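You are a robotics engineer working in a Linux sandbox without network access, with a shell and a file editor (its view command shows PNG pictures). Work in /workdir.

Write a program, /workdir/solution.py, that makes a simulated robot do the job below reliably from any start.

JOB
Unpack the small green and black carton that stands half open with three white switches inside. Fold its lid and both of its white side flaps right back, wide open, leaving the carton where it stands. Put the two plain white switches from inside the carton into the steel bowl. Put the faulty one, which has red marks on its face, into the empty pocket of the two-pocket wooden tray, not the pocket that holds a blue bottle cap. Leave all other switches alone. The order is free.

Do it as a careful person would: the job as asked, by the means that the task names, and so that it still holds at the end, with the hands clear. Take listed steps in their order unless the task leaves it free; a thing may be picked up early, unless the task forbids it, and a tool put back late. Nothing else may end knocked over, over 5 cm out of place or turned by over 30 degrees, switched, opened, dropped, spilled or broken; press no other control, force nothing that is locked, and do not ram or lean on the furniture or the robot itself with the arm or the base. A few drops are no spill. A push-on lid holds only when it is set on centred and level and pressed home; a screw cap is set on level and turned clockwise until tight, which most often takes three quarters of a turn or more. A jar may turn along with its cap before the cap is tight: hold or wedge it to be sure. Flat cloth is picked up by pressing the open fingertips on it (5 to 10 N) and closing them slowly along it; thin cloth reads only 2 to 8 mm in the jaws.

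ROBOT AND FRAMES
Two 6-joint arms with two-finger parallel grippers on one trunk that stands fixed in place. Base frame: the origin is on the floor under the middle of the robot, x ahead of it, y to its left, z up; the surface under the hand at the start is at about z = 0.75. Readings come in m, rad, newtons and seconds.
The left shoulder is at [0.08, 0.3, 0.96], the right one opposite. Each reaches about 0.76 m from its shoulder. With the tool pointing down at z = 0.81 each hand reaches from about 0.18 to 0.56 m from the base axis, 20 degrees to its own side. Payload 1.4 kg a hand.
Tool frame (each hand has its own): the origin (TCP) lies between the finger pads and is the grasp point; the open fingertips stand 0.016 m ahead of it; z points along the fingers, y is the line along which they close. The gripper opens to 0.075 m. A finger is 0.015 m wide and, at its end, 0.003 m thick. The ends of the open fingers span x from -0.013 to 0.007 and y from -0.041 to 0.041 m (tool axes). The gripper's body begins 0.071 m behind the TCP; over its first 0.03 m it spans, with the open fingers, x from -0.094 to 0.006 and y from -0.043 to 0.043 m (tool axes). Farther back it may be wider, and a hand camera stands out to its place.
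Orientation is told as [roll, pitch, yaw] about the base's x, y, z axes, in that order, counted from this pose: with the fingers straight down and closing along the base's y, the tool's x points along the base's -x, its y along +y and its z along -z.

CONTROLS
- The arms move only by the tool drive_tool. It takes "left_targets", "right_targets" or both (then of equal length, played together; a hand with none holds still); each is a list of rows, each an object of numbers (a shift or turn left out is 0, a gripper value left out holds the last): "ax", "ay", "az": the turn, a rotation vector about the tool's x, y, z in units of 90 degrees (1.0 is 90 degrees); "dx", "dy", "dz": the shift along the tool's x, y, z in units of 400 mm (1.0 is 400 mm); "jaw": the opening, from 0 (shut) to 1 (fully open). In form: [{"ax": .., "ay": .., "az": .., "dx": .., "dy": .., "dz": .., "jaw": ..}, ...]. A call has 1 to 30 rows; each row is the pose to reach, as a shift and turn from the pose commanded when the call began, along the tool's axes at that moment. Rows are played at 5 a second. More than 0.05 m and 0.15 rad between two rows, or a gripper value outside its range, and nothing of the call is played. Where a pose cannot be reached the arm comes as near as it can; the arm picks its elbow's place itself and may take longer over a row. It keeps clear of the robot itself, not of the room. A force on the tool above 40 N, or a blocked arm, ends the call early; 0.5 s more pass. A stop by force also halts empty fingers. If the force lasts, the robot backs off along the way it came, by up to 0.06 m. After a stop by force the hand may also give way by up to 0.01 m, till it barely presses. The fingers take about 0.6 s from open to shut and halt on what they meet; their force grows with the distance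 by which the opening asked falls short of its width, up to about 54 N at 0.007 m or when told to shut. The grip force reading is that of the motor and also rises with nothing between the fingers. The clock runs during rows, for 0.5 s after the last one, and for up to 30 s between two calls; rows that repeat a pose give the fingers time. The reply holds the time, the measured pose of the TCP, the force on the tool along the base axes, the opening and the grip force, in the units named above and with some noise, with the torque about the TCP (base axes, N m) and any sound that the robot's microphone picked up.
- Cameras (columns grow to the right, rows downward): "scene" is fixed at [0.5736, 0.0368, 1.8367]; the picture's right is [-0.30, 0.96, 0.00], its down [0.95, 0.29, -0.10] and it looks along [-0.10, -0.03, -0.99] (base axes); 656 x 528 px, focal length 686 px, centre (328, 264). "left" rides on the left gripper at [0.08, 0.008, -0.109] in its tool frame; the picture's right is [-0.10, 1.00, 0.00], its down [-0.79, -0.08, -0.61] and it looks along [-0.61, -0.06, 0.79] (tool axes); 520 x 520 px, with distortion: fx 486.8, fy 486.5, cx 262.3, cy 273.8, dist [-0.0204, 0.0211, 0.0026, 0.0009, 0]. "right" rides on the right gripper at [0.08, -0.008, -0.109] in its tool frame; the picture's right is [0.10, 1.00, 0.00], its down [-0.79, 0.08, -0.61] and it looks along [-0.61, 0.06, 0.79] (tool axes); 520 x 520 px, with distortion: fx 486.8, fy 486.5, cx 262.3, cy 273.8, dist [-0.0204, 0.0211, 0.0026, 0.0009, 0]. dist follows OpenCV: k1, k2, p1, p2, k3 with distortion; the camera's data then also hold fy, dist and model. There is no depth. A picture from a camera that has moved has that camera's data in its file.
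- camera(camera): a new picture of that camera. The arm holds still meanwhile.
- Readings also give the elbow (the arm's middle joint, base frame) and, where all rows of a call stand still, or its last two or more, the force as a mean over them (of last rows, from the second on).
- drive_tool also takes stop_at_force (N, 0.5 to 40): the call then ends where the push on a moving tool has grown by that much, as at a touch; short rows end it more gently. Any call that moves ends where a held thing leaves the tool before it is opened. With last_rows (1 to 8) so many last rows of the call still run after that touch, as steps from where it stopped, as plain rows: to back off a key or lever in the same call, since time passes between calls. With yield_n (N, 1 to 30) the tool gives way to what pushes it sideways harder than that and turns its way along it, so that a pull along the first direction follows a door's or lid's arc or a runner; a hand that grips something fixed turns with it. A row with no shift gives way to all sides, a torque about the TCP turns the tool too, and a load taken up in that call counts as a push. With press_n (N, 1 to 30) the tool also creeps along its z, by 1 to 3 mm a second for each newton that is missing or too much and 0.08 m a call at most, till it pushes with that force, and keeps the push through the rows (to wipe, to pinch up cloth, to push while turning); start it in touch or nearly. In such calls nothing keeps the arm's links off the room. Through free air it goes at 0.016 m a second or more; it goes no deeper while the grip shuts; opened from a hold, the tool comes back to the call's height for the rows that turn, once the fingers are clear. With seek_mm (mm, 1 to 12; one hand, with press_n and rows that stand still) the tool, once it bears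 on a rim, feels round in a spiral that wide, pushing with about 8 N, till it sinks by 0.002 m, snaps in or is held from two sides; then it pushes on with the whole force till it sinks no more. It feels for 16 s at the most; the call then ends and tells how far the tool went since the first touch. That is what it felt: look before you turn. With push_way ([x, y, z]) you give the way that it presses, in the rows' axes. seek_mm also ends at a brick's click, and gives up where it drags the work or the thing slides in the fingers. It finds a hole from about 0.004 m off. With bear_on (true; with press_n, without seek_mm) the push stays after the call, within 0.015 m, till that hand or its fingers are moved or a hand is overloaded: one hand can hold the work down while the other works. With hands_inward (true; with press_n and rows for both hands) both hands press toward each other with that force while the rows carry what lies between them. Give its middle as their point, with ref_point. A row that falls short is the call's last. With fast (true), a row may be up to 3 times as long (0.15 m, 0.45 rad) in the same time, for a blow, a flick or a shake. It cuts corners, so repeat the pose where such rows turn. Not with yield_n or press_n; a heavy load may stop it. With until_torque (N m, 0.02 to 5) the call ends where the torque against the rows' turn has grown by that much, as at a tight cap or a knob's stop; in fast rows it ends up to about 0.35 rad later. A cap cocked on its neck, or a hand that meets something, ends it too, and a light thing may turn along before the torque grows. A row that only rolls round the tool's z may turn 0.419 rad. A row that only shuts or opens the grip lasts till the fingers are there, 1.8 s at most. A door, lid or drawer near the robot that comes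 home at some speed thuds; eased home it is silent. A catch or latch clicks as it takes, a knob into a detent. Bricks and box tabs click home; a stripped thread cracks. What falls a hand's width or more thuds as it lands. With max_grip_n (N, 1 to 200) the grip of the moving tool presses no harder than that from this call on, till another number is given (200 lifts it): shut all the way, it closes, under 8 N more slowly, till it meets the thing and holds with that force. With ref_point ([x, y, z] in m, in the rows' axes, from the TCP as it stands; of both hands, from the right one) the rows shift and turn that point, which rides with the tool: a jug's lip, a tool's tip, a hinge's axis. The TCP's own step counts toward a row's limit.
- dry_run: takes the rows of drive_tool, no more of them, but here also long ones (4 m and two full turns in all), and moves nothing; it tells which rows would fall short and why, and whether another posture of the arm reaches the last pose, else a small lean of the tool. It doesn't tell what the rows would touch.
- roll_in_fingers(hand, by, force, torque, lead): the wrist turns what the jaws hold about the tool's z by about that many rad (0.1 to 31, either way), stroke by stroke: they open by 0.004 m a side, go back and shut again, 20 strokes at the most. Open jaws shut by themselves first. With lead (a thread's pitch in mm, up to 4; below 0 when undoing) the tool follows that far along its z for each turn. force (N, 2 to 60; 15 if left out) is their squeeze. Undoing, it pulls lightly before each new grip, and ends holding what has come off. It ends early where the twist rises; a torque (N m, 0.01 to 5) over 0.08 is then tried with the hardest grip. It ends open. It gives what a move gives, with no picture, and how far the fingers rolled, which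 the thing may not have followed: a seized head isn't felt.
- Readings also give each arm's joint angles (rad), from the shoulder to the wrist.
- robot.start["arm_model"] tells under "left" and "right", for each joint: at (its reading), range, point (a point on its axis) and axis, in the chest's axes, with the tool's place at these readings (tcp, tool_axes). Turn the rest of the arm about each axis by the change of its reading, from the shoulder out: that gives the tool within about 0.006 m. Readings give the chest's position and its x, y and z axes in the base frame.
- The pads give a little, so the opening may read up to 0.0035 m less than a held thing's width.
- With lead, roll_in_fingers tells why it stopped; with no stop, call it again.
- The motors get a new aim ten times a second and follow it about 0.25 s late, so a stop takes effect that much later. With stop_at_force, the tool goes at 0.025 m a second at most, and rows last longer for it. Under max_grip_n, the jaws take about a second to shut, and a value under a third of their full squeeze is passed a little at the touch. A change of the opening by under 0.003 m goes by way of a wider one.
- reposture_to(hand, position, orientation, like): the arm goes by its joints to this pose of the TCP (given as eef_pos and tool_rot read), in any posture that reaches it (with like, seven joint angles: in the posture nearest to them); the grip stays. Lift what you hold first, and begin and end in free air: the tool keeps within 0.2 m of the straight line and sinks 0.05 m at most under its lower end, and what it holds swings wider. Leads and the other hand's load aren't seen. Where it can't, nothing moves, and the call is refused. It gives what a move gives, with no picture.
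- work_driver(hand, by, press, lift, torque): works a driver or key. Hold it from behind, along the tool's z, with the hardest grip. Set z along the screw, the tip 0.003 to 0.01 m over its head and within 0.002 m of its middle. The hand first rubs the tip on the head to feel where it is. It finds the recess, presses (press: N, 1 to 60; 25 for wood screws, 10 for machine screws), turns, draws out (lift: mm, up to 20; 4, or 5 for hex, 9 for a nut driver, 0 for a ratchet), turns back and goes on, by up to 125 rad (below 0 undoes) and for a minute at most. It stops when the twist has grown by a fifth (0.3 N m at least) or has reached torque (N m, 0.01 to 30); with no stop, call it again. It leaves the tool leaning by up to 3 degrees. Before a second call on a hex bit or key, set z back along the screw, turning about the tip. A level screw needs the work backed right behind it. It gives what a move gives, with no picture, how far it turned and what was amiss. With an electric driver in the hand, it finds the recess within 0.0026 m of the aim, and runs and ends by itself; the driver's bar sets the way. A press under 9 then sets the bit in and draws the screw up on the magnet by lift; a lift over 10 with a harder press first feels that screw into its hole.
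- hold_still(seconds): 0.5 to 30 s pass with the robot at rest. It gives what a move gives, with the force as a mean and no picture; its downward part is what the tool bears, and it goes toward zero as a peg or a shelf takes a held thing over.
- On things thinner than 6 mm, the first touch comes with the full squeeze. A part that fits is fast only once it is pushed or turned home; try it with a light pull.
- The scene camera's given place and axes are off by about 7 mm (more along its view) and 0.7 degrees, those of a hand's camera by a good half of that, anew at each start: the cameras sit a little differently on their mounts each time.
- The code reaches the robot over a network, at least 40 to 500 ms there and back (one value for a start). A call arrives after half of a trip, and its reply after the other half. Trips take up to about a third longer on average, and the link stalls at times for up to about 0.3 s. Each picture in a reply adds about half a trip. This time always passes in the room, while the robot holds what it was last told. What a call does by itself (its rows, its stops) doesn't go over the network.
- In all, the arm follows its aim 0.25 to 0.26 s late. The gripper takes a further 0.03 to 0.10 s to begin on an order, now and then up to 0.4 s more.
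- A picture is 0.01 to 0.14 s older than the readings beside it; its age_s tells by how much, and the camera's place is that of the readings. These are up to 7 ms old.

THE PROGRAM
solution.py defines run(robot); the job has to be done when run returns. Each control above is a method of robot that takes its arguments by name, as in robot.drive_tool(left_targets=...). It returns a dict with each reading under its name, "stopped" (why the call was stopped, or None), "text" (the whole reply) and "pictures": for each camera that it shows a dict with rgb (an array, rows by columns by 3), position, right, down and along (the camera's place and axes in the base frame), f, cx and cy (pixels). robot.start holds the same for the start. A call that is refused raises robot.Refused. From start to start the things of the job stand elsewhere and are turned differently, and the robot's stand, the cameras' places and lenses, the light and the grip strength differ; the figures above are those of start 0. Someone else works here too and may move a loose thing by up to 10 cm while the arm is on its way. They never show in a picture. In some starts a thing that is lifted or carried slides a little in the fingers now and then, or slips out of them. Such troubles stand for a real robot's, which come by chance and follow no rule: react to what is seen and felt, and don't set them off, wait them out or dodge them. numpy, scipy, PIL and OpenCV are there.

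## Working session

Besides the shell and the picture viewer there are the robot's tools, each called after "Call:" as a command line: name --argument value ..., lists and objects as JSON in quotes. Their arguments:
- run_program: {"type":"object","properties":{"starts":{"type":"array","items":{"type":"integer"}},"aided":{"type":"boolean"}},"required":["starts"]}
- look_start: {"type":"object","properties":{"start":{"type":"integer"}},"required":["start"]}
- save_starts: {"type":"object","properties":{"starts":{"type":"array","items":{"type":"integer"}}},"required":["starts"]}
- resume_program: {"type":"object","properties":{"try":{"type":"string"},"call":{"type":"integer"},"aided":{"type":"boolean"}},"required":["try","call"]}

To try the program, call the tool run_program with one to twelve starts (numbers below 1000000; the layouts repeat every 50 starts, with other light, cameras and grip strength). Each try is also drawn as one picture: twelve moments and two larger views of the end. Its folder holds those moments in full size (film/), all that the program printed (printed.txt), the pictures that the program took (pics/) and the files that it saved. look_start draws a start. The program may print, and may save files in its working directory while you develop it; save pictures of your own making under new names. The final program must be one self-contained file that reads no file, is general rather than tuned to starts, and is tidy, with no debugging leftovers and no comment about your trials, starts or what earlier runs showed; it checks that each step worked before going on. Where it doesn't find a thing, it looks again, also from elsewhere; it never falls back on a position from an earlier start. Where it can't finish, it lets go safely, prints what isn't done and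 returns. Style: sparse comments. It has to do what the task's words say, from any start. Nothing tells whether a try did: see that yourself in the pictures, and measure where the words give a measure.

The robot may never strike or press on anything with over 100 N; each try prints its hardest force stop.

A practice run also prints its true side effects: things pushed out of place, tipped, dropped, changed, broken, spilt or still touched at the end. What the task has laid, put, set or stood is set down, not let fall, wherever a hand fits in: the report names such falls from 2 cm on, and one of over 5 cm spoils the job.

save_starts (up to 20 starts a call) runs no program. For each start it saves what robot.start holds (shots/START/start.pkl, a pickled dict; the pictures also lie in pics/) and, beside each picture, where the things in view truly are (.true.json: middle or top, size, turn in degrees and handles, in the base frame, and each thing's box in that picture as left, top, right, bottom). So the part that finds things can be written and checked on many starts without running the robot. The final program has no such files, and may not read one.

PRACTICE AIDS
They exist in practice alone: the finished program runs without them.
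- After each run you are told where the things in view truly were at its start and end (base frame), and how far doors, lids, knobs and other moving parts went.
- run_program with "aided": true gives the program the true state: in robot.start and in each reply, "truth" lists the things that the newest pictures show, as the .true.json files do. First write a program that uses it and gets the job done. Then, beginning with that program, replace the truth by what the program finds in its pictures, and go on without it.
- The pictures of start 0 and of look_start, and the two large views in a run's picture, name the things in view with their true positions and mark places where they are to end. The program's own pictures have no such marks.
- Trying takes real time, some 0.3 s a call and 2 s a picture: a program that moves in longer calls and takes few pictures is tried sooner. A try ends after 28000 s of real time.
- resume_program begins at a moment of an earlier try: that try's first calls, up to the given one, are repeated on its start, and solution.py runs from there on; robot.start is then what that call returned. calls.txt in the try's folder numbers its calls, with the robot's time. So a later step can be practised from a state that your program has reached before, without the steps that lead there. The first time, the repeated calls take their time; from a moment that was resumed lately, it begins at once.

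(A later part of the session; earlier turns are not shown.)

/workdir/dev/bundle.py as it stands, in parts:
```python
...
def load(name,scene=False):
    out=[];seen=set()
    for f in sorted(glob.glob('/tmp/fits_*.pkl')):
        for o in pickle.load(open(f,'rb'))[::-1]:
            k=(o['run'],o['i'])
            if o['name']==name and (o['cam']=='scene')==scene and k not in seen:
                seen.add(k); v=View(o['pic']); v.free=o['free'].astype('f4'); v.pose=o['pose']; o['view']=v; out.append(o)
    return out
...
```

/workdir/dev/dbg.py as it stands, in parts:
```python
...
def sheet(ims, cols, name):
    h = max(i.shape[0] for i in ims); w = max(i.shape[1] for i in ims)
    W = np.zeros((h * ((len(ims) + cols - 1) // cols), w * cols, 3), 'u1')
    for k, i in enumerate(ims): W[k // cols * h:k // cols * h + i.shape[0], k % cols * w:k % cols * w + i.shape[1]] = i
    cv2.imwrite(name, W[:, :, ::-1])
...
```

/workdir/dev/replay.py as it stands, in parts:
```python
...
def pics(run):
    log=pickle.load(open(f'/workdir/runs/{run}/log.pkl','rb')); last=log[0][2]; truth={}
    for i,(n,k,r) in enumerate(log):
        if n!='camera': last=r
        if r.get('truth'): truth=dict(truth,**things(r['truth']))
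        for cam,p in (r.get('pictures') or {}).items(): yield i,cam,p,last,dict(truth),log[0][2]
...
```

```bash
cd /workdir; cat src/f_job.py; cat dev/tail.py dev/build.sh dev/final.sh
```

```text
# ---------------------------------------------------------------- the job

DRIFT = np.r_[rad([0.1, 0.15, 0.15, 0.2, 0.2, 0.25]), 0.0007, 0.0007, 0.0005, 0.0001, 0.0001, 0.0001]
PLAY = {"carton": [0.0015, 0.0015, 0.012, 0.07, 0.07, 0.07], "tray": [0.002, 0.002, 0.015], "bowl": [0.002, 0.002, 0]}
RED = 0.07


def best_of(plans, what):
    plans = [plan for plan in plans if plan.safe]
    if not plans:
        raise Retry(f"no safe way to {what}")
    return min(plans, key=lambda plan: plan.cost)


class Job:
    def __init__(self, robot):
        self.robot, self.rng = robot, np.random.default_rng(0)
        self.left, self.right = self.arms = Arm(robot, "left"), Arm(robot, "right")
        self.things, self.scores = {}, {}
        self.ground = lambda P: TABLE
        self.loose, self.relayed, self.in_bowl, self.in_tray = [], [], [], []
        self.opened, self.aligned = set(), set()
        self.holds = {}

    # ------------------------------------------------------------ moving

    def room(self, without=None):
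        plates = [plate for s in self.loose + self.in_bowl if s is not without for plate in switch_plates(s)]
        if "carton" in self.things:
            s = self.things["carton"]
            leaves = [f for leaf in LEAF_NAME if leaf is not without for f in leaf_faces(leaf, s[leaf])]
            plates += [(world(s, f), 0.001) for f in walls(0.0615, 0.099, 0.064) + leaves]
        if "tray" in self.things:
            plates += [(world(self.things["tray"], f), 0.004) for f in walls(0.09, 0.047, 0.051) + walls(0, 0.047, 0.044)[:1]]
        rounds = [(self.things[name], wall) for name, wall in (("bowl", BOWL_WALL), ("cup", CUP_WALL)) if name in self.things]
        return Room(plates, rounds, self.ground)

    def travel(self, arm, q):
        """Goes to q over the lowest level at which the way is clear."""
        room, hold = self.room(), self.holds.get(arm)
        ends = np.array([arm.goal, q])
        heights = arm.pose(ends)[0][:, 2]
        for level in np.arange(heights.min(), 1.1, 0.015):
            vias = [*arm.raised(ends, np.maximum(level - heights, 0)), q]
            p, R = arm.pose(arm.between([arm.goal, *vias], 0.012))
            gap = np.minimum(room.hand_clearance(p, R, arm.width), p[:, 2] - TABLE - 0.05)
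            if hold:
                gap = np.minimum(gap, room.clearance(p, R, hold.balls))
            if gap.min() > min(0.018, gap[0], gap[-1]) - 0.002:
                break
        arm.follow(vias, 0.022 if hold else 0.035)

    def park(self, arm, aside=0.0):
        q = arm.chain.angles(np.array([0.27 - aside, arm.side * (0.4 + aside), 1.0]), facing(arm.side * (0.35 + 4 * aside), 0.26))
        if np.abs(arm.goal - q).max() > 0.01:
            self.travel(arm, q)

    # ------------------------------------------------------------ looking

    def scene_view(self):
        view = View(self.robot.camera(camera="scene")["pictures"]["scene"])
        cube = grid([-1, 1], [-1, 1], [-1, 1]).T
        for arm in self.arms:
            p, R = arm.pose()
            joints = arm.chain.joints(arm.q + arm.error[:6]) + arm.error[6:9]
            for a, b in zip(joints, joints[1:]):
                view.mask(np.r_[a + 0.03 * cube, b + 0.03 * cube], 6)
            balls = body_balls(arm.width)
            view.mask(p + np.r_[finger_balls(arm.width), balls[balls[:, 0] < 0]][:, :3] @ R.T, 12)
            view.mask(p + balls[balls[:, 0] >= 0, :3] @ R.T, 12)
        return view

    def tool_view(self, arm, pic=None):
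        """A picture of the hand camera, with the camera's pose in the tool's frame."""
        view = View(pic or self.robot.camera(camera=arm.name)["pictures"][arm.name])
        p, R = arm.reading
        view.pose = R.T @ (view.pose[0] - p), R.T @ view.pose[1]
        return view

    def find_mount(self, arm):
        """The outline of the fingers tells how the camera sits on the hand."""
        def fitted(view):
            model = finger_model(arm.width)
            shift = Marks(view, model).best_shift(view, 30, 3)[1]
            x = -view.pose[1] @ np.r_[shift / view.pixels_per_metre(np.zeros(3)), 0]
            return Fit(view, lambda x: (model, (view.pose[0] + x, view.pose[1])), x, [0.004] * 3, [12, 10, 8, 6, 4, 3, 3],
                       prior=np.zeros(3), spacing=4)

        fits = [fitted(self.tool_view(arm, self.robot.start["pictures"][arm.name]))]
        arm.follow([arm.raised(arm.goal, 0.1)])
        if fits[0].score < 0.75:
            arm.follow([arm.angles(np.array([0.4, arm.side * 0.4, 1.08]), facing(arm.side * 0.26, 1.2))])
            fits.append(fitted(self.tool_view(arm)))
        best = max(fits, key=lambda fit: fit.score)
        if best.score > 0.5:
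            arm.error[9:] = best.x

    def hand_view(self, arm):
        view = self.tool_view(arm)
        view.mount = view.pose
        view.pose = view.mount[0] + arm.error[9:], view.mount[1]
        fingers = finger_balls(arm.width)[:, :3]
        for part in (fingers[fingers[:, 1] >= 0], fingers[fingers[:, 1] <= 0], grid([-0.094, 0.008], [-0.07, 0.07], [-0.06, -0.075]).T):
            view.mask(part, 10)
        if arm in self.holds:
            view.mask(self.holds[arm].balls[:, :3], 25)
        view.pose = arm.camera(view.mount, arm.error)
        return view

    def align(self, arm, view, name, anew=False):
        """Fits the arm's errors and a thing's place together to a picture of the hand camera."""
        error, doubt = arm.error.copy(), arm.doubt + np.diag(DRIFT ** 2)
        if anew:
            error[:9], doubt = 0, np.diag(ERROR_SIGMA ** 2)
        root, s, sigma = np.linalg.cholesky(doubt), self.things[name], np.array(PLAY[name])
        n = 12 + len(s)

        def build(z):
            return MODEL[name](s + sigma * z[12:]), arm.camera(view.mount, error + root @ z[:12])

        def centre(z):
            return view.project(world(s + sigma * z[12:], 0.05 * UP), arm.camera(view.mount, error + root @ z[:12]))

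        def shifted(z, reach):
            merit, duv = Marks(view, *build(z), spacing=10, margin=30).best_shift(view, reach, 3)
            J = np.array([centre(z + 0.01 * d) - centre(z) for d in np.eye(n)]).T * 100
            return merit, z + np.linalg.pinv(J) @ duv

        if not anew and len(Marks(view, *build(np.zeros(n))).uv) < 35:
            return
        seeds = np.r_[np.zeros((1, n)), self.rng.normal(size=(40 if anew else 6, n))]
        rough = sorted((shifted(z, 120 if anew else 30) for z in seeds), key=lambda r: -r[0])[:3 if anew else 2]
        loose = np.r_[np.ones(12), sigma > 0]
        fit = max((Fit(view, build, shifted(z, 15)[1], loose, [12, 9, 6, 4, 3, 2.5], prior=np.zeros(n)) for _, z in rough),
                  key=lambda f: f.score)
        self.note("align", arm, view, name, fit, s + sigma * fit.x[12:])
        if fit.score < 0.55 or fit.marks.hit.sum() < 20 or np.linalg.norm(fit.x) > 7:
            self.aligned.discard(arm)
            raise Retry(f"the {arm.name} hand doesn't see the {name} where it was")
        posterior = np.linalg.inv(fit.information + np.eye(len(fit.information)))[:12, :12]
        arm.error, arm.doubt = error + root @ fit.x[:12], root @ posterior @ root.T
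        self.things[name] = after = s + sigma * fit.x[12:]
        view.pose = arm.camera(view.mount, arm.error)
        self.aligned.add(arm)
        for switch in {"carton": self.loose, "bowl": self.in_bowl, "tray": self.in_tray}[name]:
            switch[:3] = *world(after, local(s, frame(switch)[0]))[:2], switch[2] + after[2] - s[2]

    def note(self, *what):
        pass

    def look_at(self, arm, name, P, distance):
        """Brings the hand camera over P, and makes sure of the arm's errors by the thing named."""
        if arm not in self.aligned and (name != "carton" or distance < 0.3):
            self.look_at(arm, "carton", world(self.things["carton"], 0.06 * UP), 0.3)
        lowest = TABLE + (0.12 if arm in self.aligned else 0.24)
        self.travel(arm, best_of([plan_view(arm, self.room(), self.holds.get(arm), P, distance, lowest)], "take a look").q)
        view = self.hand_view(arm)
        self.align(arm, view, name, arm not in self.aligned)
        return view

    def track(self, view, name):
        """Whether the thing is seen, at its last place or another."""
        fits = []
        if name in self.things:
            fits = search(view, MODEL[name], [self.things[name]], 0.008, SIGMA[name])
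        if not fits or fits[0].score < 0.75 * self.scores[name]:
            fits = sorted(fits + FINDER[name](view, self.things)[:1], key=lambda fit: -fit.score)
        self.note("track", view, name, fits)
        if not fits or fits[0].score < (0.3 if name == "carton" else 0.42) or fits[0].marks.share < 0.25:
            return False
        self.things[name], self.scores[name] = fits[0].x, fits[0].score
        return True

    def survey(self):
        missing = list(MODEL)
        for aside in (0.0, 0.08):
            for arm in self.arms:
                self.park(arm, aside)
            view = self.scene_view()
            missing = [name for name in missing if not self.track(view, name)]
            if not missing:
                break
        if set(missing) - {"cup"}:
            raise Retry("can't see the " + " or the ".join(missing))
        self.ground = find_ground(view, self.things)
        return view

    def cover(self):
        return [f for name in ("carton", "tray") for f in MODEL[name](self.things[name])[1]]

    def find_switches(self, view):
        c = self.things["carton"]
        seeds = [(*world(c, (x, y, 0))[:2], c[2] + a, TABLE + 0.0105, 0, 0) for x in (-0.025, 0, 0.025)
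                 for y in np.linspace(-0.075, 0.075, 7) for a in rad(np.arange(0, 180, 15))]
        seeds += [(*s[:2], s[2] + a, *s[3:]) for s in self.relayed for a in rad(np.arange(0, 180, 15))]
        fits = distinct(search(view, switch_model, seeds, 0.014, SIGMA["switch"], keep=16, cover=self.cover(), blur=1), 0.022)
        self.note("switches", view, fits)
        return [fit.x for fit in fits if fit.score > 0.45 and fit.marks.share > 0.4]

    # ------------------------------------------------------------ the carton

    def check_leaves(self, arm):
        """Measures the lid and the flap on this arm's side."""
        view = self.look_at(arm, "carton", world(self.things["carton"], (0.03, arm.side * 0.04, 0.06)), 0.3)
        leaves = (LID, LEFT_FLAP if arm is self.left else RIGHT_FLAP)
        for leaf in leaves:
            self.things["carton"][leaf] = scan_leaf(view, self.things["carton"], leaf)
        self.align(arm, view, "carton")
        self.opened -= set(leaves)
        self.opened |= {leaf for leaf in leaves if self.things["carton"][leaf] > LEAF_OPEN[leaf] - rad(4)}

    def open_leaf(self, leaf):
        def plan(arms, beyond, earlier=None):
            plans = [plan_push(arm, self.room(without=leaf), self.things["carton"], leaf, beyond, earlier) for arm in arms]
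            return best_of(plans, "open the " + LEAF_NAME[leaf])

        arm = plan({LEFT_FLAP: [self.left], RIGHT_FLAP: [self.right], LID: self.arms}[leaf], 0).arm
        self.check_leaves(arm)
        for beyond in (0.002, 0.004, 0.006):
            if leaf in self.opened:
                return
            push = plan([arm], beyond)
            arm.opening = 0.0
            self.travel(arm, arm.raised(push.q[0], 0.06))
            self.align(arm, self.hand_view(arm), "carton")
            q = plan([arm], beyond, push).q
            arm.follow([*arm.raised(q[0], [0.06, 0.03]), *q], 0.012)
            arm.settle()
            self.note("pushed", arm, leaf)
            self.things["carton"][leaf] = LEAF_OPEN[leaf]
            arm.follow([arm.raised(arm.goal, 0.04)], 0.02)
            arm.opening = JAW
            self.check_leaves(arm)

    # ------------------------------------------------------------ the switches

    def pick(self, arm, s, faulty, tilt):
        def plan(earlier=None):
            return best_of([plan_grasp(arm, self.room(without=s), s, tilt, earlier)], "grasp the switch")

        view = self.look_at(arm, "carton", switch_frame(s)[0], 0.24)
        seeds = [s + (0, 0, a, 0, 0, 0) for a in rad([-10, 0, 10])]
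        fit = search(view, switch_model, seeds, 0.012, SIGMA["switch"], cover=self.cover())[0]
        self.note("close", view, fit, s, redness(view, fit.x, self.cover()))
        if fit.score < 0.4:
            raise Retry("the switch isn't where it was")
        s[:] = fit.x
        grasp = plan()
        arm.opening = 2 * (PLATE[1] + GRASP_OPENING)
        self.travel(arm, arm.raised(grasp.q, HEIGHTS[-1]))
        self.align(arm, self.hand_view(arm), "carton")
        grasp = plan(grasp)
        way = arm.raised(grasp.q, HEIGHTS)
        arm.follow(way[::-1], 0.012)
        arm.settle()
        self.note("at switch", arm, grasp)
        arm.jaws(0.0)
        if not 0.02 < arm.width < 0.032:
            raise Retry("the fingers missed the switch")
        self.holds[arm] = Hold(s, *arm.pose(), arm.width, faulty)
        self.loose = [other for other in self.loose if other is not s]
        self.relayed = [other for other in self.relayed if np.linalg.norm(other[:2] - s[:2]) > 0.03]
        arm.follow(way[1:], 0.012)

    def middle_of(self, target):
        if target == "table":
            return world(self.things["carton"], (-0.115, 0.05, 0))
        return world(self.things[target], (POCKET * (target == "tray"), 0, 0))

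    def plan_for(self, arm, target, earlier=None):
        middle = self.middle_of(target)

        def ground(P):
            if target == "bowl":
                return TABLE + np.interp(np.linalg.norm((P - middle)[..., :2], axis=-1), *np.transpose(BOWL_WALL), right=0.1)
            return np.full(P.shape[:-1], TABLE + 0.005 * (target == "tray"))

        apart = 0.019 if target == "bowl" and not self.in_bowl else 0.0
        plan = plan_place(arm, self.room(), self.holds[arm], middle, 0.028 if target == "bowl" else 0.01, ground, apart, earlier)
        return best_of([plan], "put the switch down at the " + target)

    def check_hold(self, arm):
        if not self.holds[arm].fits(arm.width):
            raise Retry("the switch has left the fingers")

    def put(self, arm, target):
        name, hold = "carton" if target == "table" else target, self.holds[arm]
        self.check_hold(arm)
        if target != "table":
            self.look_at(arm, name, self.middle_of(target) + 0.04 * UP, 0.26)
        place = self.plan_for(arm, target)
        self.travel(arm, place.way[-1])
        self.check_hold(arm)
        self.align(arm, self.hand_view(arm), name)
        place = self.plan_for(arm, target, place)
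        arm.follow(place.way[::-1], 0.01)
        arm.settle(0.0025)
        self.note("at place", arm, place)
        self.check_hold(arm)
        if place.fall - arm.miss()[2] > max(place.fall + 0.006, 0.018):
            raise Retry(f"something is in the way at the {target}")
        arm.jaws(hold.width + 2 * RELEASE_OPENING)
        del self.holds[arm]
        {"bowl": self.in_bowl, "tray": self.in_tray, "table": self.relayed}[target].append(place.lie)
        arm.follow(place.way[1:], 0.012)
        arm.opening = JAW

    def next_switch(self, view):
        wanted = 3 - len(self.in_bowl) - len(self.in_tray)
        self.loose = self.find_switches(view)[:wanted]
        if not self.loose:
            raise Retry("can't see a switch")
        if not self.in_tray:
            red = [redness(view, s, self.cover()) for s in self.loose]
            self.note("red", red)
            s = self.loose[np.argmax(red)]
            self.pick(self.right, s, True, rad(27))
            return self.put(self.right, "tray")
        tilt = np.clip(easy_tilt(self.left, self.things["bowl"]), rad(27), rad(48))
        plans = [(plan_grasp(self.left, self.room(without=s), s, tilt), s) for s in self.loose]
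        plan, s = min(plans, key=lambda pair: pair[0].cost)
        if plan.cost < 15 and plan.gap > 0.004:
            self.pick(self.left, s, False, tilt)
            return self.put(self.left, "bowl")
        self.pick(self.right, s, False, rad(35))
        self.put(self.right, "table")

    def recover(self):
        for arm in self.arms:
            if arm in self.holds and not self.holds[arm].fits(arm.width):
                del self.holds[arm]
            if arm not in self.holds and arm.opening < arm.width:
                arm.jaws(min(arm.width + 2 * RELEASE_OPENING, JAW))
            low = TABLE + 0.11 - arm.pose()[0][2]
            if low > 0:
                arm.follow(arm.raised(arm.goal, [low / 3, 2 * low / 3, low]), 0.012)

    def step(self):
        view = self.survey()
        for arm, hold in list(self.holds.items()):
            return self.put(arm, "tray" if hold.faulty else "bowl" if arm is self.left else "table")
        for leaf in (LEFT_FLAP, RIGHT_FLAP, LID):
            if leaf not in self.opened:
                return self.open_leaf(leaf)
        if len(self.in_bowl) + len(self.in_tray) < 3:
            return self.next_switch(view)
        return True

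    def run(self):
        for arm in self.arms:
            self.find_mount(arm)
        troubles = 0
        while troubles < 4:
            try:
                if self.step():
                    return print("Done.")
            except Retry as trouble:
                print("Looking again:", trouble)
                troubles += 1
                self.recover()


def run(robot):
    Job(robot).run()


# ======== development hooks
import sys, pickle, time, traceback
sys.path.insert(0, '/workdir/dev')
import dbg
_run = run
class Spy:
    def __init__(s, r): s.r = r; s.start = r.start; s.log = [('start', {}, r.start)]; s.truth = r.start.get('truth'); s.Refused = r.Refused; s.t = 0; s.last = r.start
    def __getattr__(s, n):
        def f(**k):
            r = getattr(s.r, n)(**k); s.log.append((n, k, r))
            if r.get('truth'): s.truth = r['truth']
            if n != 'camera': s.last = r
            return r
        return f
def run(robot):
    spy = Spy(robot); t0 = time.process_time(); out = open('notes.txt', 'w'); dbg.install(globals(), spy, out)
    try: _run(spy)
    finally:
        pickle.dump(spy.log, open('log.pkl', 'wb')); print('cpu', round(time.process_time() - t0))
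#!/bin/bash
# build.sh [tail]: concatenates src parts (+ optional dev tail) into solution.py
cd /workdir
cat src/[a-z]_*.py $1 > solution.py
python3 -m py_compile solution.py && wc -l solution.py
#!/bin/bash
# final.sh: builds the clean solution.py (development hooks stripped)
cd /workdir
cat src/[a-z]_*.py | python3 -c "
import sys,re
s=sys.stdin.read()
s=re.sub(r'    def note\(self, \*what\):\n        pass\n\n','',s)
s=''.join(l for l in s.splitlines(True) if not re.match(r'\s*(self\.note\(|plan\.info =)',l))
open('solution.py','w').write(s.rstrip()+'\n')"
python3 -m py_compile solution.py && wc -l solution.py && ! grep -nE "note|\.info\b" solution.py
```

```bash
cd /workdir; cat dev/dbg.py dev/replay.py; cat dev/t6.py; ls runs runs/015* | head -80; cat runs/015_start121/notes.txt; cat runs/015_start121/calls.txt | tail -5
```

```text
import numpy as np, cv2, pickle, json
def draw(view, marks, scale=1, box=None):
    im = cv2.resize((view.rgb * (0.6 + 0.4 * view.free[..., None])).astype('u1'), None, fx=scale, fy=scale, interpolation=cv2.INTER_CUBIC)
    for m in marks:
        for uv, h in zip(m.uv, m.hit):
            cv2.circle(im, tuple(np.round(((uv + .5) * scale - .5) * 8).astype(int)), 9, (0, 120, 255) if h > 0.5 else (255, 0, 0), -1, cv2.LINE_AA, 3)
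    return im
def sheet(ims, cols, name):
    h = max(i.shape[0] for i in ims); w = max(i.shape[1] for i in ims)
    W = np.zeros((h * ((len(ims) + cols - 1) // cols), w * cols, 3), 'u1')
    for k, i in enumerate(ims): W[k // cols * h:k // cols * h + i.shape[0], k % cols * w:k % cols * w + i.shape[1]] = i
    cv2.imwrite(name, W[:, :, ::-1])
def things(T):
    g=lambda n:[t for t in T if t['name']==n]; o={}
    try:
        lid=g('small pale green carton lid')[0]; fl=g('small pale green carton left flap')[0]; fr=g('small pale green carton right flap')[0]
        a,b=np.array(fl['pivot']),np.array(fr['pivot']); yaw=np.arctan2(-(a-b)[0],(a-b)[1]); c=(a+b)/2
        o['carton']=np.array([c[0],c[1],yaw,*np.radians([lid['now'],fl['now'],fr['now']])])
    except IndexError: pass
    for k,n in (('bowl','steel bowl'),('cup','plastic cup')):
        if g(n): o[k]=np.array([*g(n)[0]['centre'][:2],0])
    if g('divided wooden tray'): t=g('divided wooden tray')[0]; o['tray']=np.array([*t['centre'][:2],np.radians((t['yaw']+360)%360-180)])
    o['sw']=[t for t in T if t['name'] in('piano switch','red-crossed returned switch')]
    return o
def shot(s):
    return pickle.load(open(f'/workdir/shots/{s}/start.pkl','rb')),things(json.load(open(f'/workdir/shots/{s}/pics/000_scene.true.json'))['things'])
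def install(G, spy, out, images='dbg'):
    import os; os.makedirs(images, exist_ok=True)
    def P(*a): print(f"[{len(spy.log)-1} t{spy.last['t']:.0f}]", *a, file=out, flush=True)
    def mm(x): return (np.array(x) * 1e3).round(1).tolist()
    def dg(x): return np.degrees(x).round(1).tolist()
    def T(): return things(spy.truth or [])
    def sws(): return [(t['name'][:3], t['centre'], t.get('yaw'), t.get('tilt')) for t in T()['sw']]
    def save(view, marks, tag): cv2.imwrite(f'{images}/{len(spy.log)-1:03}_{tag}.jpg', draw(view, marks)[:, :, ::-1], [1, 92])
    def note(job, kind, *a):
        if kind == 'align':
            arm, view, name, fit, s = a; t = T().get(name)
            P('align', arm.name, name, f'sc {fit.score:.2f} n {len(fit.marks.uv)} |z| {np.linalg.norm(fit.x):.1f} moved', mm((s - job.things[name])[:2]), 'ang', dg(s[2:]), 'true', dg(t[2:]) if t is not None else '')
            save(view, [fit.marks], name)
        elif kind == 'track':
            view, name, fits = a; t = T().get(name)
            P('track', name, [(round(float(f.score), 2), round(float(f.marks.share), 2), mm(f.x[:2] - t[:2]) if t is not None else mm(f.x[:2]), dg(f.x[2])) for f in fits])
        elif kind == 'switches':
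            view, fits = a
            P('switches', [(round(float(f.score), 2), round(float(f.marks.share), 2), mm(f.x[:2]), dg(f.x[2])) for f in fits[:6]], sws()); save(view, [f.marks for f in fits[:5]], 'sw')
        elif kind == 'close':
            view, fit, s, red = a
            P('close', round(fit.score, 2), round(fit.marks.share, 2), 'moved', mm((fit.x - s)[:2]), dg((fit.x - s)[2]), 'red', round(red, 3)); save(view, [fit.marks], 'close')
        elif kind in ('at switch', 'at place'):
            arm, plan = a; R = arm.pose()[1]
            P(kind, arm.name, f'cost {plan.cost:.1f} gap {plan.gap*1e3:.1f} tilt {np.degrees(np.arccos(-R[2,2])):.0f} elbow {np.degrees(arm.q[2]):.0f} miss', mm(arm.miss()), 'F', spy.last[arm.name + '_contact_force'], 'w', arm.width, (dg(plan.x[[0, 3, 4]]), mm(plan.x[1:3]), 'fall', mm(plan.fall)) if hasattr(plan, 'lie') else '')
        elif kind == 'pushed':
            arm, leaf = a; R = arm.pose()[1]
            P('pushed', arm.name, leaf, f'tilt {np.degrees(np.arccos(-R[2,2])):.0f} elbow {np.degrees(arm.q[2]):.0f} miss', mm(arm.miss()), 'err', dg(arm.error[:6]), mm(arm.error[6:]))
        else: P(kind, *[np.round(x, 3) if isinstance(x, (list, np.ndarray, float)) else x for x in a])
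    G['Job'].note = note
    def pr(*a, **k):
        if out is not __import__('sys').stdout: print(*a, **k)
        P('>>>', *a)
    G['print'] = pr
"""Replays a logged run through the current source (same calls assumed) or just iterates its pictures."""
import sys,glob,pickle,time; sys.path.insert(0,'/workdir/dev')
from dbg import *
SRC=''.join(open(f).read() for f in sorted(glob.glob('/workdir/src/[a-z]_*.py')))
def pics(run):
    log=pickle.load(open(f'/workdir/runs/{run}/log.pkl','rb')); last=log[0][2]; truth={}
    for i,(n,k,r) in enumerate(log):
        if n!='camera': last=r
        if r.get('truth'): truth=dict(truth,**things(r['truth']))
        for cam,p in (r.get('pictures') or {}).items(): yield i,cam,p,last,dict(truth),log[0][2]
class Tape:
    class Refused(Exception): pass
    def __init__(s,run): s.log=pickle.load(open(f'/workdir/runs/{run}/log.pkl','rb')); s.i=0; s.start=s.log[0][2]; s.truth=things(s.start.get('truth') or [])
    def __getattr__(s,n):
        def f(**k):
            s.i+=1
            if s.i>=len(s.log) or s.log[s.i][0]!=n: raise StopIteration(f'{s.i} {n}')
            r=s.log[s.i][2]
            if r.get('truth'): s.truth=dict(s.truth,**things(r['truth']))
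            if r.get('pictures'): s.pic=list(r['pictures'].values())[0]
            return r
        return f
import sys,time,glob; sys.path.insert(0,'dev')
from dbg import *
for f in sorted(glob.glob('src/[a-e]_*.py')): exec(open(f).read())
class Rb: pass
def mkroom(T,sw=(),without=None):
    c=T['carton']
    pl=[(world(c,f),.001) for f in walls(.0615,.099,.064)+[f for l in LEAF_NAME if l!=without for f in leaf_faces(l,c[l])]]
    pl+=[(world(T['tray'],f),.004) for f in walls(.09,.047,.051)]+[(world(T['tray'],walls(0,.047,.044)[0]),.004)]
    gr=lambda P:TABLE+.022*((abs(P[...,0]-c[0]+.06)<.1)&(abs(P[...,1]-c[1]-.46)<.125))
    return Room(pl+[p for s in sw for p in switch_plates(s)],[(T['bowl'],BOWL_WALL),(T['cup'],CUP_WALL)],gr)
def desc(p):
    q=p.q if p.q.ndim==1 else p.q[-1]; R=p.arm.pose(q)[1]
    return f"{'' if p.safe else '!'}{p.arm.name[0]} c{p.cost:.0f} g{p.gap*1e3:.1f} t{np.degrees(np.arccos(-R[2,2])):.0f} e{np.degrees(q[2]):.0f}"+(f" ypb{np.degrees(p.x[[0,3,4]]).round().astype(int).tolist()} {(p.x[1:3]*1e3).round().astype(int).tolist()} s{p.x[6]:.1f} f{p.fall*1e3:.0f}" if hasattr(p,'fall') else '')
if __name__=='__main__':
  mode=sys.argv[1]
  for s in map(int,sys.argv[2:]):
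    d,T=shot(s); rb=Rb(); rb.start=d; L,Rr=Arm(rb,'left'),Arm(rb,'right'); c=T['carton']; t0=time.time()
    T.setdefault('cup',np.r_[c[:2]+[-.12,.23],0]); T.setdefault('tray',np.r_[c[:2]+[-.04,-.26],0]); T['tray'][2]=0
    o=[f'{s} {c[:2].round(2)} b{(T["bowl"]-c[:3])[:2].round(2)}']
    for leaf,arms in ((LEFT_FLAP,[L]),(RIGHT_FLAP,[Rr]),(LID,[L,Rr])):
        if 'p' in mode: o+=[desc(plan_push(a,mkroom(T,without=leaf),c,leaf,.002)) for a in arms]
        c[leaf]=LEAF_OPEN[leaf]
    sw=[np.array([c[0],c[1]+y,0,.7605,0,0]) for y in (.05,0,-.05)]
    if 'g' in mode:
        o+=[desc(plan_grasp(a,mkroom(T,[sw[j] for j in k]),sw[i],rad(30))) for a,i,k in ((Rr,1,(0,2)),(L,0,(2,)),(L,2,()),(Rr,2,()))]
    if 't' in mode:
        g=plan_grasp(Rr,mkroom(T,sw[::2]),sw[1],rad(25)); h=Hold(sw[1],*Rr.pose(g.q),.0257,True); P=world(T['tray'],[POCKET,0,0])
        o+=[desc(g),desc(plan_place(Rr,mkroom(T),h,P,.01,lambda P:0*P[...,0]+.755))]
    if 'b' in mode:
        B=world(T['bowl'],[0,0,0]); tl=np.clip(easy_tilt(L,B),rad(25),rad(48)); 
        gr=lambda P:TABLE+np.interp(np.linalg.norm(P[...,:2]-B[:2],axis=-1),*np.array(BOWL_WALL).T,right=.1)
        done=[]
        for w,rest in ((sw[0],sw[2:]),(sw[2],[])):
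            g=plan_grasp(L,mkroom(T,rest),w,tl)
            if g.gap<.004 or g.cost>15: w=np.array([c[0]-.113,c[1]+.05,0,.7585,0,0]); g=plan_grasp(L,mkroom(T),w,tl); o+=['relay']
            h=Hold(w,*L.pose(g.q),.0257,False)
            p=plan_place(L,mkroom(T,done),h,B,.028,gr,0 if done else .019); o+=[desc(p)]; done.append(p.lie)
    print(*o,f'{time.time()-t0:.0f}s',sep=' | ',flush=True)
runs:
005_start0
006_start0
007_start0
008_start1
008_start21
008_start3
008_start8
009_start0
009_start1
010_start1
011_start1
012_start0
013_start1
013_start21
013_start23
013_start3
013_start39
013_start8
014_start50
014_start57
015_start106
015_start108
015_start121
015_start123
015_start139
015_start57

runs/015_start106:
calls.txt
dbg
film
film.png
log.pkl
notes.txt
pics
printed.txt
solution.py

runs/015_start108:
calls.txt
dbg
film
film.png
log.pkl
notes.txt
pics
printed.txt
solution.py

runs/015_start121:
calls.txt
dbg
film
film.png
log.pkl
notes.txt
pics
printed.txt
solution.py

runs/015_start123:
calls.txt
dbg
film
film.png
log.pkl
notes.txt
pics
printed.txt
solution.py

runs/015_start139:
calls.txt
dbg
film
film.png
log.pkl
notes.txt
pics
[5 t10] track carton [(0.83, 0.86, [-6.9, 5.0], 0.3)]
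[5 t10] track tray [(0.64, 0.99, [-6.2, 5.0], 360.4)]
[5 t10] track bowl [(0.87, 1.0, [-8.6, 4.4], 0.0)]
[5 t10] track cup [(0.65, 1.0, [-7.9, 4.6], 0.0)]
[7 t18] align left carton sc 0.91 n 463 |z| 2.2 moved [0.2, -0.0] ang [0.2, 85.5, 64.0, 65.4] true [-0.0, 86.1, 64.9, 64.9]
[7 t18] align left carton sc 0.91 n 463 |z| 0.4 moved [0.1, 0.0] ang [0.2, 85.5, 64.0, 65.3] true [-0.0, 86.1, 64.9, 64.9]
[9 t24] align left carton sc 0.77 n 315 |z| 1.7 moved [-0.9, -0.9] ang [0.4, 87.6, 65.5, 65.5] true [-0.0, 86.1, 64.9, 64.9]
[10 t30] pushed left 4 tilt 47 elbow 111 miss [0.0, 1.1, 0.4] err [0.5, -0.4, -0.4, -2.2, 0.7, -0.7] [-17.6, 1.9, -1.3, -2.2, -0.1, 2.9]
[13 t36] align left carton sc 0.93 n 421 |z| 1.1 moved [0.5, 0.2] ang [0.1, 85.7, 175.1, 65.0] true [-0.0, 86.1, 174.6, 64.9]
[13 t36] align left carton sc 0.93 n 422 |z| 0.2 moved [-0.0, 0.0] ang [0.1, 85.7, 175.2, 65.0] true [-0.0, 86.1, 174.6, 64.9]
[15 t41] track carton [(0.8, 0.87, [-6.5, 4.8], 0.4)]
[15 t41] track tray [(0.61, 0.99, [-6.2, 5.0], 360.4)]
[15 t41] track bowl [(0.67, 1.0, [-8.9, 5.0], 0.0)]
[15 t41] track cup [(0.65, 1.0, [-7.9, 4.5], 0.0)]
[17 t47] align right carton sc 0.97 n 478 |z| 1.6 moved [-0.0, -0.0] ang [0.4, 85.9, 174.8, 64.1] true [-0.0, 86.1, 174.6, 64.9]
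[17 t47] align right carton sc 0.97 n 478 |z| 0.3 moved [-0.0, -0.0] ang [0.4, 85.9, 174.8, 64.1] true [-0.0, 86.1, 174.6, 64.9]
[19 t54] align right carton sc 0.78 n 338 |z| 1.3 moved [0.1, -0.6] ang [0.4, 85.8, 175.6, 62.5] true [-0.0, 86.1, 174.6, 64.9]
[20 t61] pushed right 5 tilt 21 elbow 78 miss [0.0, -0.9, -0.4] err [0.2, -0.7, 0.7, 1.6, -1.1, -2.2] [0.0, 6.4, 0.1, -2.1, 3.2, 2.5]
[23 t67] align right carton sc 0.98 n 400 |z| 1.7 moved [-0.4, 0.9] ang [0.5, 86.1, 174.9, 172.3] true [-0.0, 86.1, 174.7, 172.1]
[23 t67] align right carton sc 0.98 n 400 |z| 0.3 moved [-0.1, 0.1] ang [0.5, 86.1, 174.7, 172.3] true [-0.0, 86.1, 174.7, 172.1]
[25 t73] track carton [(0.89, 0.85, [-7.0, 4.8], 0.3)]
[25 t73] track tray [(0.59, 0.99, [-6.2, 5.0], 360.3)]
[25 t73] track bowl [(0.69, 1.0, [-8.8, 4.9], 0.0)]
[25 t73] track cup [(0.65, 1.0, [-7.9, 4.4], 0.0)]
[27 t78] align left carton sc 0.92 n 391 |z| 0.6 moved [0.2, 0.1] ang [0.2, 85.8, 174.9, 171.3] true [-0.0, 86.1, 174.7, 172.1]
[27 t78] align left carton sc 0.92 n 391 |z| 0.3 moved [0.0, 0.1] ang [0.1, 85.8, 174.8, 171.1] true [-0.0, 86.1, 174.7, 172.1]
[29 t83] align left carton sc 0.93 n 215 |z| 1.0 moved [0.6, -0.1] ang [0.4, 85.7, 174.8, 171.7] true [-0.0, 86.1, 174.7, 172.1]
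[31 t91] pushed left 3 tilt 46 elbow 43 miss [-0.4, 0.2, -1.7] err [0.6, -0.1, -0.2, -2.0, 0.7, -0.5] [-18.5, 0.2, -1.1, -2.2, -0.3, 2.9]
[34 t96] align left carton sc 0.94 n 391 |z| 1.3 moved [-0.9, 0.2] ang [-0.0, 168.4, 175.4, 171.5] true [-0.0, 169.3, 174.8, 172.2]
[34 t96] align left carton sc 0.94 n 390 |z| 0.3 moved [-0.1, 0.0] ang [-0.0, 168.4, 175.4, 171.5] true [-0.0, 169.3, 174.8, 172.2]
[36 t102] track carton [(0.8, 0.79, [-7.4, 4.8], 0.2)]
[36 t102] track tray [(0.58, 0.99, [-6.2, 4.9], 360.4)]
[36 t102] track bowl [(0.67, 1.0, [-8.9, 5.0], 0.0)]
[36 t102] track cup [(0.65, 1.0, [-7.9, 4.4], 0.0)]
[36 t102] switches [(1.0, 1.0, [503.0, 84.9], 179.4), (1.0, 1.0, [503.2, 35.0], 0.4), (0.99, 1.0, [503.5, -14.9], 1.1)] [('red', [0.51, 0.03, 0.76], 180.0, 0), ('pia', [0.51, 0.08, 0.76], 180.0, 0), ('pia', [0.51, -0.02, 0.76], 180.0, 0)]
[36 t102] red [ 0.002  0.16  -0.   ]
[38 t108] align right carton sc 1.00 n 233 |z| 0.6 moved [-0.2, 0.4] ang [0.2, 168.6, 175.4, 171.5] true [-0.0, 169.3, 174.8, 172.2]
[38 t108] close 0.9 1.0 moved [-0.7, -0.3] 0.0 red 0.308
[40 t112] align right carton sc 0.95 n 128 |z| 1.0 moved [-0.8, 0.1] ang [0.1, 169.3, 174.7, 171.5] true [-0.0, 169.3, 174.8, 172.2]
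[41 t116] at switch right cost 0.0 gap 8.5 tilt 27 elbow 45 miss [-1.1, 0.1, -1.6] F [-2.8, -2.1, 1.1] w 0.044 
[45 t125] align right tray sc 0.93 n 231 |z| 2.6 moved [-1.9, -2.7] ang [360.4] true [0.0]
[47 t128] align right tray sc 0.83 n 263 |z| 1.1 moved [0.9, 0.1] ang [360.2] true [0.0]
[48 t132] at place right cost 0.0 gap 8.1 tilt 27 elbow 90 miss [-0.8, -0.9, -1.5] F [-3.0, -0.2, 2.4] w 0.0258 ([0.2, 0.0, -0.1], [0.2, 0.3], 'fall', 0.0)
[52 t140] track carton [(0.8, 0.79, [-7.4, 4.8], 0.2)]
[52 t140] track tray [(0.59, 0.99, [-6.2, 5.0], 360.4)]
[52 t140] track bowl [(0.67, 1.0, [-8.9, 5.0], 0.0)]
[52 t140] track cup [(0.65, 1.0, [-8.0, 4.5], 0.0)]
[52 t140] switches [(1.0, 1.0, [503.0, 84.9], 0.3), (0.97, 1.0, [503.3, -15.1], 179.7)] [('red', [0.515, -0.23, 0.763], -170.0, 0), ('pia', [0.51, 0.08, 0.76], 180.0, 0), ('pia', [0.51, -0.02, 0.76], 180.0, 0)]
[54 t147] align left carton sc 0.92 n 265 |z| 0.6 moved [0.4, -0.2] ang [0.2, 168.4, 174.7, 171.3] true [-0.0, 169.3, 174.8, 172.2]
[54 t147] close 0.92 1.0 moved [-0.7, 0.4] 0.4 red -0.003
[56 t150] align left carton sc 0.93 n 167 |z| 1.0 moved [0.3, 0.4] ang [0.3, 169.4, 174.7, 171.6] true [-0.0, 169.3, 174.8, 172.2]
[58 t155] at switch left cost 0.3 gap 7.7 tilt 26 elbow 45 miss [1.8, 0.3, 0.5] F [-5.4, 3.9, 1.2] w 0.0439 
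[59 t156] >>> Looking again: the fingers missed the switch
[63 t166] track carton [(0.82, 0.79, [-7.4, 4.8], 0.2)]
[63 t166] track tray [(0.65, 0.99, [-6.3, 5.0], 360.4)]
[63 t166] track bowl [(0.67, 1.0, [-8.8, 4.9], 0.0)]
[63 t166] track cup [(0.65, 1.0, [-8.0, 4.5], 0.0)]
[63 t166] switches [(1.0, 1.0, [501.7, 38.5], 1.5), (1.0, 1.0, [503.0, 84.9], 0.1)] [('red', [0.515, -0.23, 0.763], -170.0, 0), ('pia', [0.51, 0.08, 0.76], 180.0, 0), ('pia', [0.509, 0.033, 0.76], -178.0, 0)]
[65 t173] align left carton sc 0.98 n 304 |z| 1.0 moved [-0.2, -0.0] ang [-0.0, 167.9, 174.8, 171.6] true [-0.0, 169.3, 174.8, 172.2]
[65 t173] close 0.93 0.76 moved [-0.7, 0.2] 0.6 red -0.001
[67 t177] align left carton sc 0.90 n 136 |z| 0.9 moved [-0.3, -0.5] ang [-0.1, 169.4, 173.6, 171.5] true [-0.0, 169.3, 174.8, 172.2]
[70 t183] at switch left cost 0.5 gap 6.8 tilt 27 elbow 56 miss [-0.9, 0.3, 1.0] F [-0.7, 1.1, 1.0] w 0.0438 
[74 t191] align left bowl sc 0.69 n 77 |z| 1.8 moved [-0.6, 2.3] ang [0.0] true [0.0]
[76 t196] align left bowl sc 0.89 n 73 |z| 2.6 moved [0.7, 0.9] ang [0.0] true [0.0]
[78 t202] at place left cost 3.2 gap 6.3 tilt 32 elbow 75 miss [-1.0, -0.5, 0.4] F [-0.9, -0.1, 0.5] w 0.026 ([-48.0, -3.8, -7.5], [-0.7, -17.9], 'fall', 5.0)
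[82 t211] track carton [(0.81, 0.79, [-7.3, 4.8], 0.7)]
[82 t211] track tray [(0.59, 0.99, [-6.2, 5.0], 360.4)]
[82 t211] track bowl [(0.64, 1.0, [-8.9, 4.7], 0.0)]
[82 t211] track cup [(0.65, 1.0, [-7.8, 4.4], 0.0)]
[82 t211] switches [(1.0, 1.0, [502.6, 84.2], 0.1), (0.19, 0.68, [457.9, 24.4], 90.9), (0.12, 0.53, [454.9, 110.1], 90.0), (0.05, 0.6, [457.6, -13.7], 90.7)] [('red', [0.515, -0.23, 0.763], -170.0, 0), ('pia', [0.51, 0.079, 0.76], -180.0, 0), ('pia', [0.501, 0.221, 0.765], 125.0, 0)]
[84 t218] align left carton sc 0.87 n 255 |z| 2.6 moved [-0.1, -0.7] ang [0.6, 169.6, 175.7, 171.5] true [0.3, 169.6, 174.9, 172.2]
[84 t218] close 0.91 1.0 moved [-0.9, 0.1] 0.5 red -0.002
[86 t221] align left carton sc 0.92 n 151 |z| 1.0 moved [-0.4, -0.4] ang [0.8, 169.8, 174.0, 171.5] true [0.3, 169.6, 174.9, 172.2]
[87 t225] at switch left cost 0.5 gap 7.6 tilt 26 elbow 64 miss [-0.9, -0.7, -1.6] F [-5.0, 2.3, 0.8] w 0.0438 
[91 t233] align left bowl sc 0.81 n 64 |z| 1.5 moved [-0.2, 1.9] ang [0.0] true [0.0]
[93 t236] align left bowl sc 0.64 n 53 |z| 1.3 moved [1.1, 0.2] ang [0.0] true [0.0]
[94 t240] at place left cost 4.2 gap 5.8 tilt 28 elbow 76 miss [-0.3, -0.8, -0.8] F [-4.6, -0.1, 1.8] w 0.0259 ([-19.1, -1.6, -2.2], [9.0, 18.9], 'fall', 7.5)
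[98 t251] track carton [(0.8, 0.79, [-7.2, 4.7], 0.7)]
[98 t251] track tray [(0.59, 0.99, [-6.2, 5.0], 360.4)]
[98 t251] track bowl [(0.67, 1.0, [-8.3, 4.4], 0.0)]
[98 t251] track cup [(0.65, 1.0, [-8.0, 4.5], 0.0)]
[98 t251] >>> Done.
[98 t251] >>> cpu 31
94 240.5 s drive_tool
95 243.0 s drive_tool
96 246.0 s drive_tool
97 250.6 s drive_tool
98 250.8 s camera
```

```bash
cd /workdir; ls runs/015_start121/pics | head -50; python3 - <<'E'
import sys; sys.path.insert(0,'dev')
from replay import *
ims=[]
for run in ('015_start121','015_start108'):
    P=[p for i,cam,p,last,T,st in pics(run) if cam=='scene']
    ims.append(cv2.resize(P[-1]['rgb'],None,fx=1.3,fy=1.3,interpolation=cv2.INTER_CUBIC))
sheet(ims,2,'/tmp/v.png')
E
```

```text
000_left.json
000_left.png
000_right.json
000_right.png
000_scene.json
000_scene.png
006_scene.json
006_scene.png
009_left.json
009_left.png
012_left.json
012_left.png
018_left.json
018_left.png
021_scene.json
021_scene.png
024_right.json
024_right.png
027_right.json
027_right.png
033_right.json
033_right.png
036_scene.json
036_scene.png
039_left.json
039_left.png
041_left.json
041_left.png
048_left.json
048_left.png
051_scene.json
051_scene.png
054_right.json
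054_right.png
056_right.json
056_right.png
063_right.json
063_right.png
065_right.json
065_right.png
072_scene.json
072_scene.png
074_left.json
074_left.png
077_left.json
077_left.png
085_scene.json
085_scene.png
087_left.json
087_left.png
```

View /tmp/v.png

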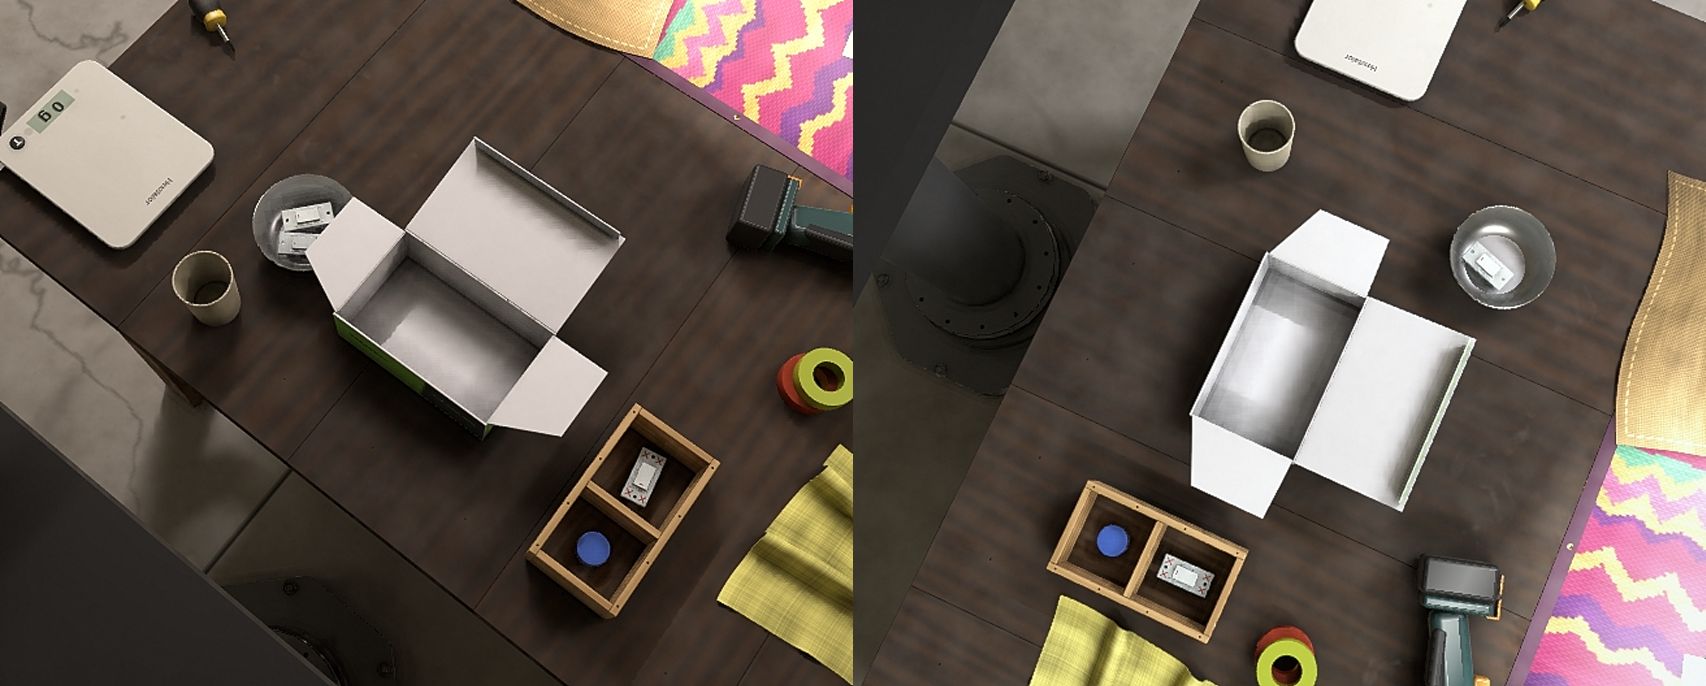

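```bash
cd /workdir; python3 - <<'E'
import json,glob,collections,numpy as np
C=collections.defaultdict(list)
for s in range(50):
    T=json.load(open(f'shots/{s}/pics/000_scene.true.json'))['things']
    c=[t for t in T if t['name']=='small pale green carton lid']
    c=np.array(c[0]['pivot'][:2])-[.062,0] if c else None
    for t in T:
        p=t.get('centre') or t.get('top') or t.get('pivot')
        if c is not None and p: C[t['name']].append(np.array(p[:2])-c)
for k,v in C.items(): v=np.array(v); print(k,len(v),v.min(0).round(2),v.max(0).round(2))
print([t for t in json.load(open('shots/0/pics/000_scene.true.json'))['things'] if 'switch' in t['name']])
E
```

```text
small pale green carton lid 50 [0.06 0.  ] [0.06 0.  ]
small pale green carton left flap 50 [0.01 0.08] [0.01 0.08]
small pale green carton right flap 50 [ 0.01 -0.08] [ 0.01 -0.08]
red-crossed returned switch 50 [-0.  0.] [0. 0.]
divided wooden tray near part 50 [ 0.   -0.26] [ 0.   -0.26]
piano switch 100 [-0.   -0.05] [0.   0.05]
steel bowl 50 [-0.    0.18] [0.15 0.34]
plastic cup 50 [-0.12  0.23] [-0.12  0.23]
blue bottle cap 50 [-0.09 -0.26] [-0.09 -0.26]
divided wooden tray 50 [-0.04 -0.26] [-0.04 -0.26]
kitchen scale 50 [-0.06  0.46] [-0.06  0.46]
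yellow duster 42 [-0.02 -0.49] [ 0.12 -0.43]
piano switch rocker 108 [-0.   -0.05] [0.   0.05]
kitchen scale tare button 27 [-0.12  0.55] [-0.11  0.55]
small pale green carton 14 [-0.  0.] [0. 0.]
red insulating tape 6 [ 0.12 -0.3 ] [ 0.15 -0.3 ]
yellow insulating tape 3 [ 0.14 -0.31] [ 0.14 -0.31]
[{'name': 'red-crossed returned switch', 'centre': [0.51, 0.015, 0.76], 'size': [0.058, 0.027, 0.017], 'yaw': 180.0, 'tilt': 0, 'foot_top_z': [0.752, 0.769], 'box': [309, 276, 335, 314]}, {'name': 'piano switch', 'centre': [0.51, 0.065, 0.76], 'size': [0.058, 0.027, 0.017], 'yaw': 180.0, 'tilt': 0, 'foot_top_z': [0.752, 0.769], 'box': [339, 286, 366, 324]}, {'name': 'piano switch', 'centre': [0.51, -0.035, 0.76], 'size': [0.058, 0.027, 0.017], 'yaw': 180.0, 'tilt': 0, 'foot_top_z': [0.752, 0.769], 'box': [278, 266, 305, 305]}, {'name': 'piano switch rocker', 'centre': [0.51, 0.065, 0.771], 'handles': [[0.502, 0.065, 0.773]], 'moves': 'turns', 'axis': [0.0, -1.0, 0.0], 'pivot': [0.51, 0.065, 0.769], 'now': 0.0, 'shut_open': [0.0, 10.0], 'box': [345, 296, 359, 315]}, {'name': 'piano switch rocker', 'centre': [0.51, -0.035, 0.771], 'handles': [[0.502, -0.035, 0.773]], 'moves': 'turns', 'axis': [0.0, -1.0, 0.0], 'pivot': [0.51, -0.035, 0.769], 'now': 0.0, 'shut_open': [0.0, 10.0], 'box': [284, 277, 298, 295]}, {'name': 'piano switch rocker', 'centre': [0.51, 0.015, 0.771], 'handles': [[0.502, 0.015, 0.773]], 'moves': 'turns', 'axis': [0.0, -1.0, 0.0], 'pivot': [0.51, 0.015, 0.769], 'now': 0.0, 'shut_open': [0.0, 10.0], 'box': [315, 287, 329, 305]}]
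```

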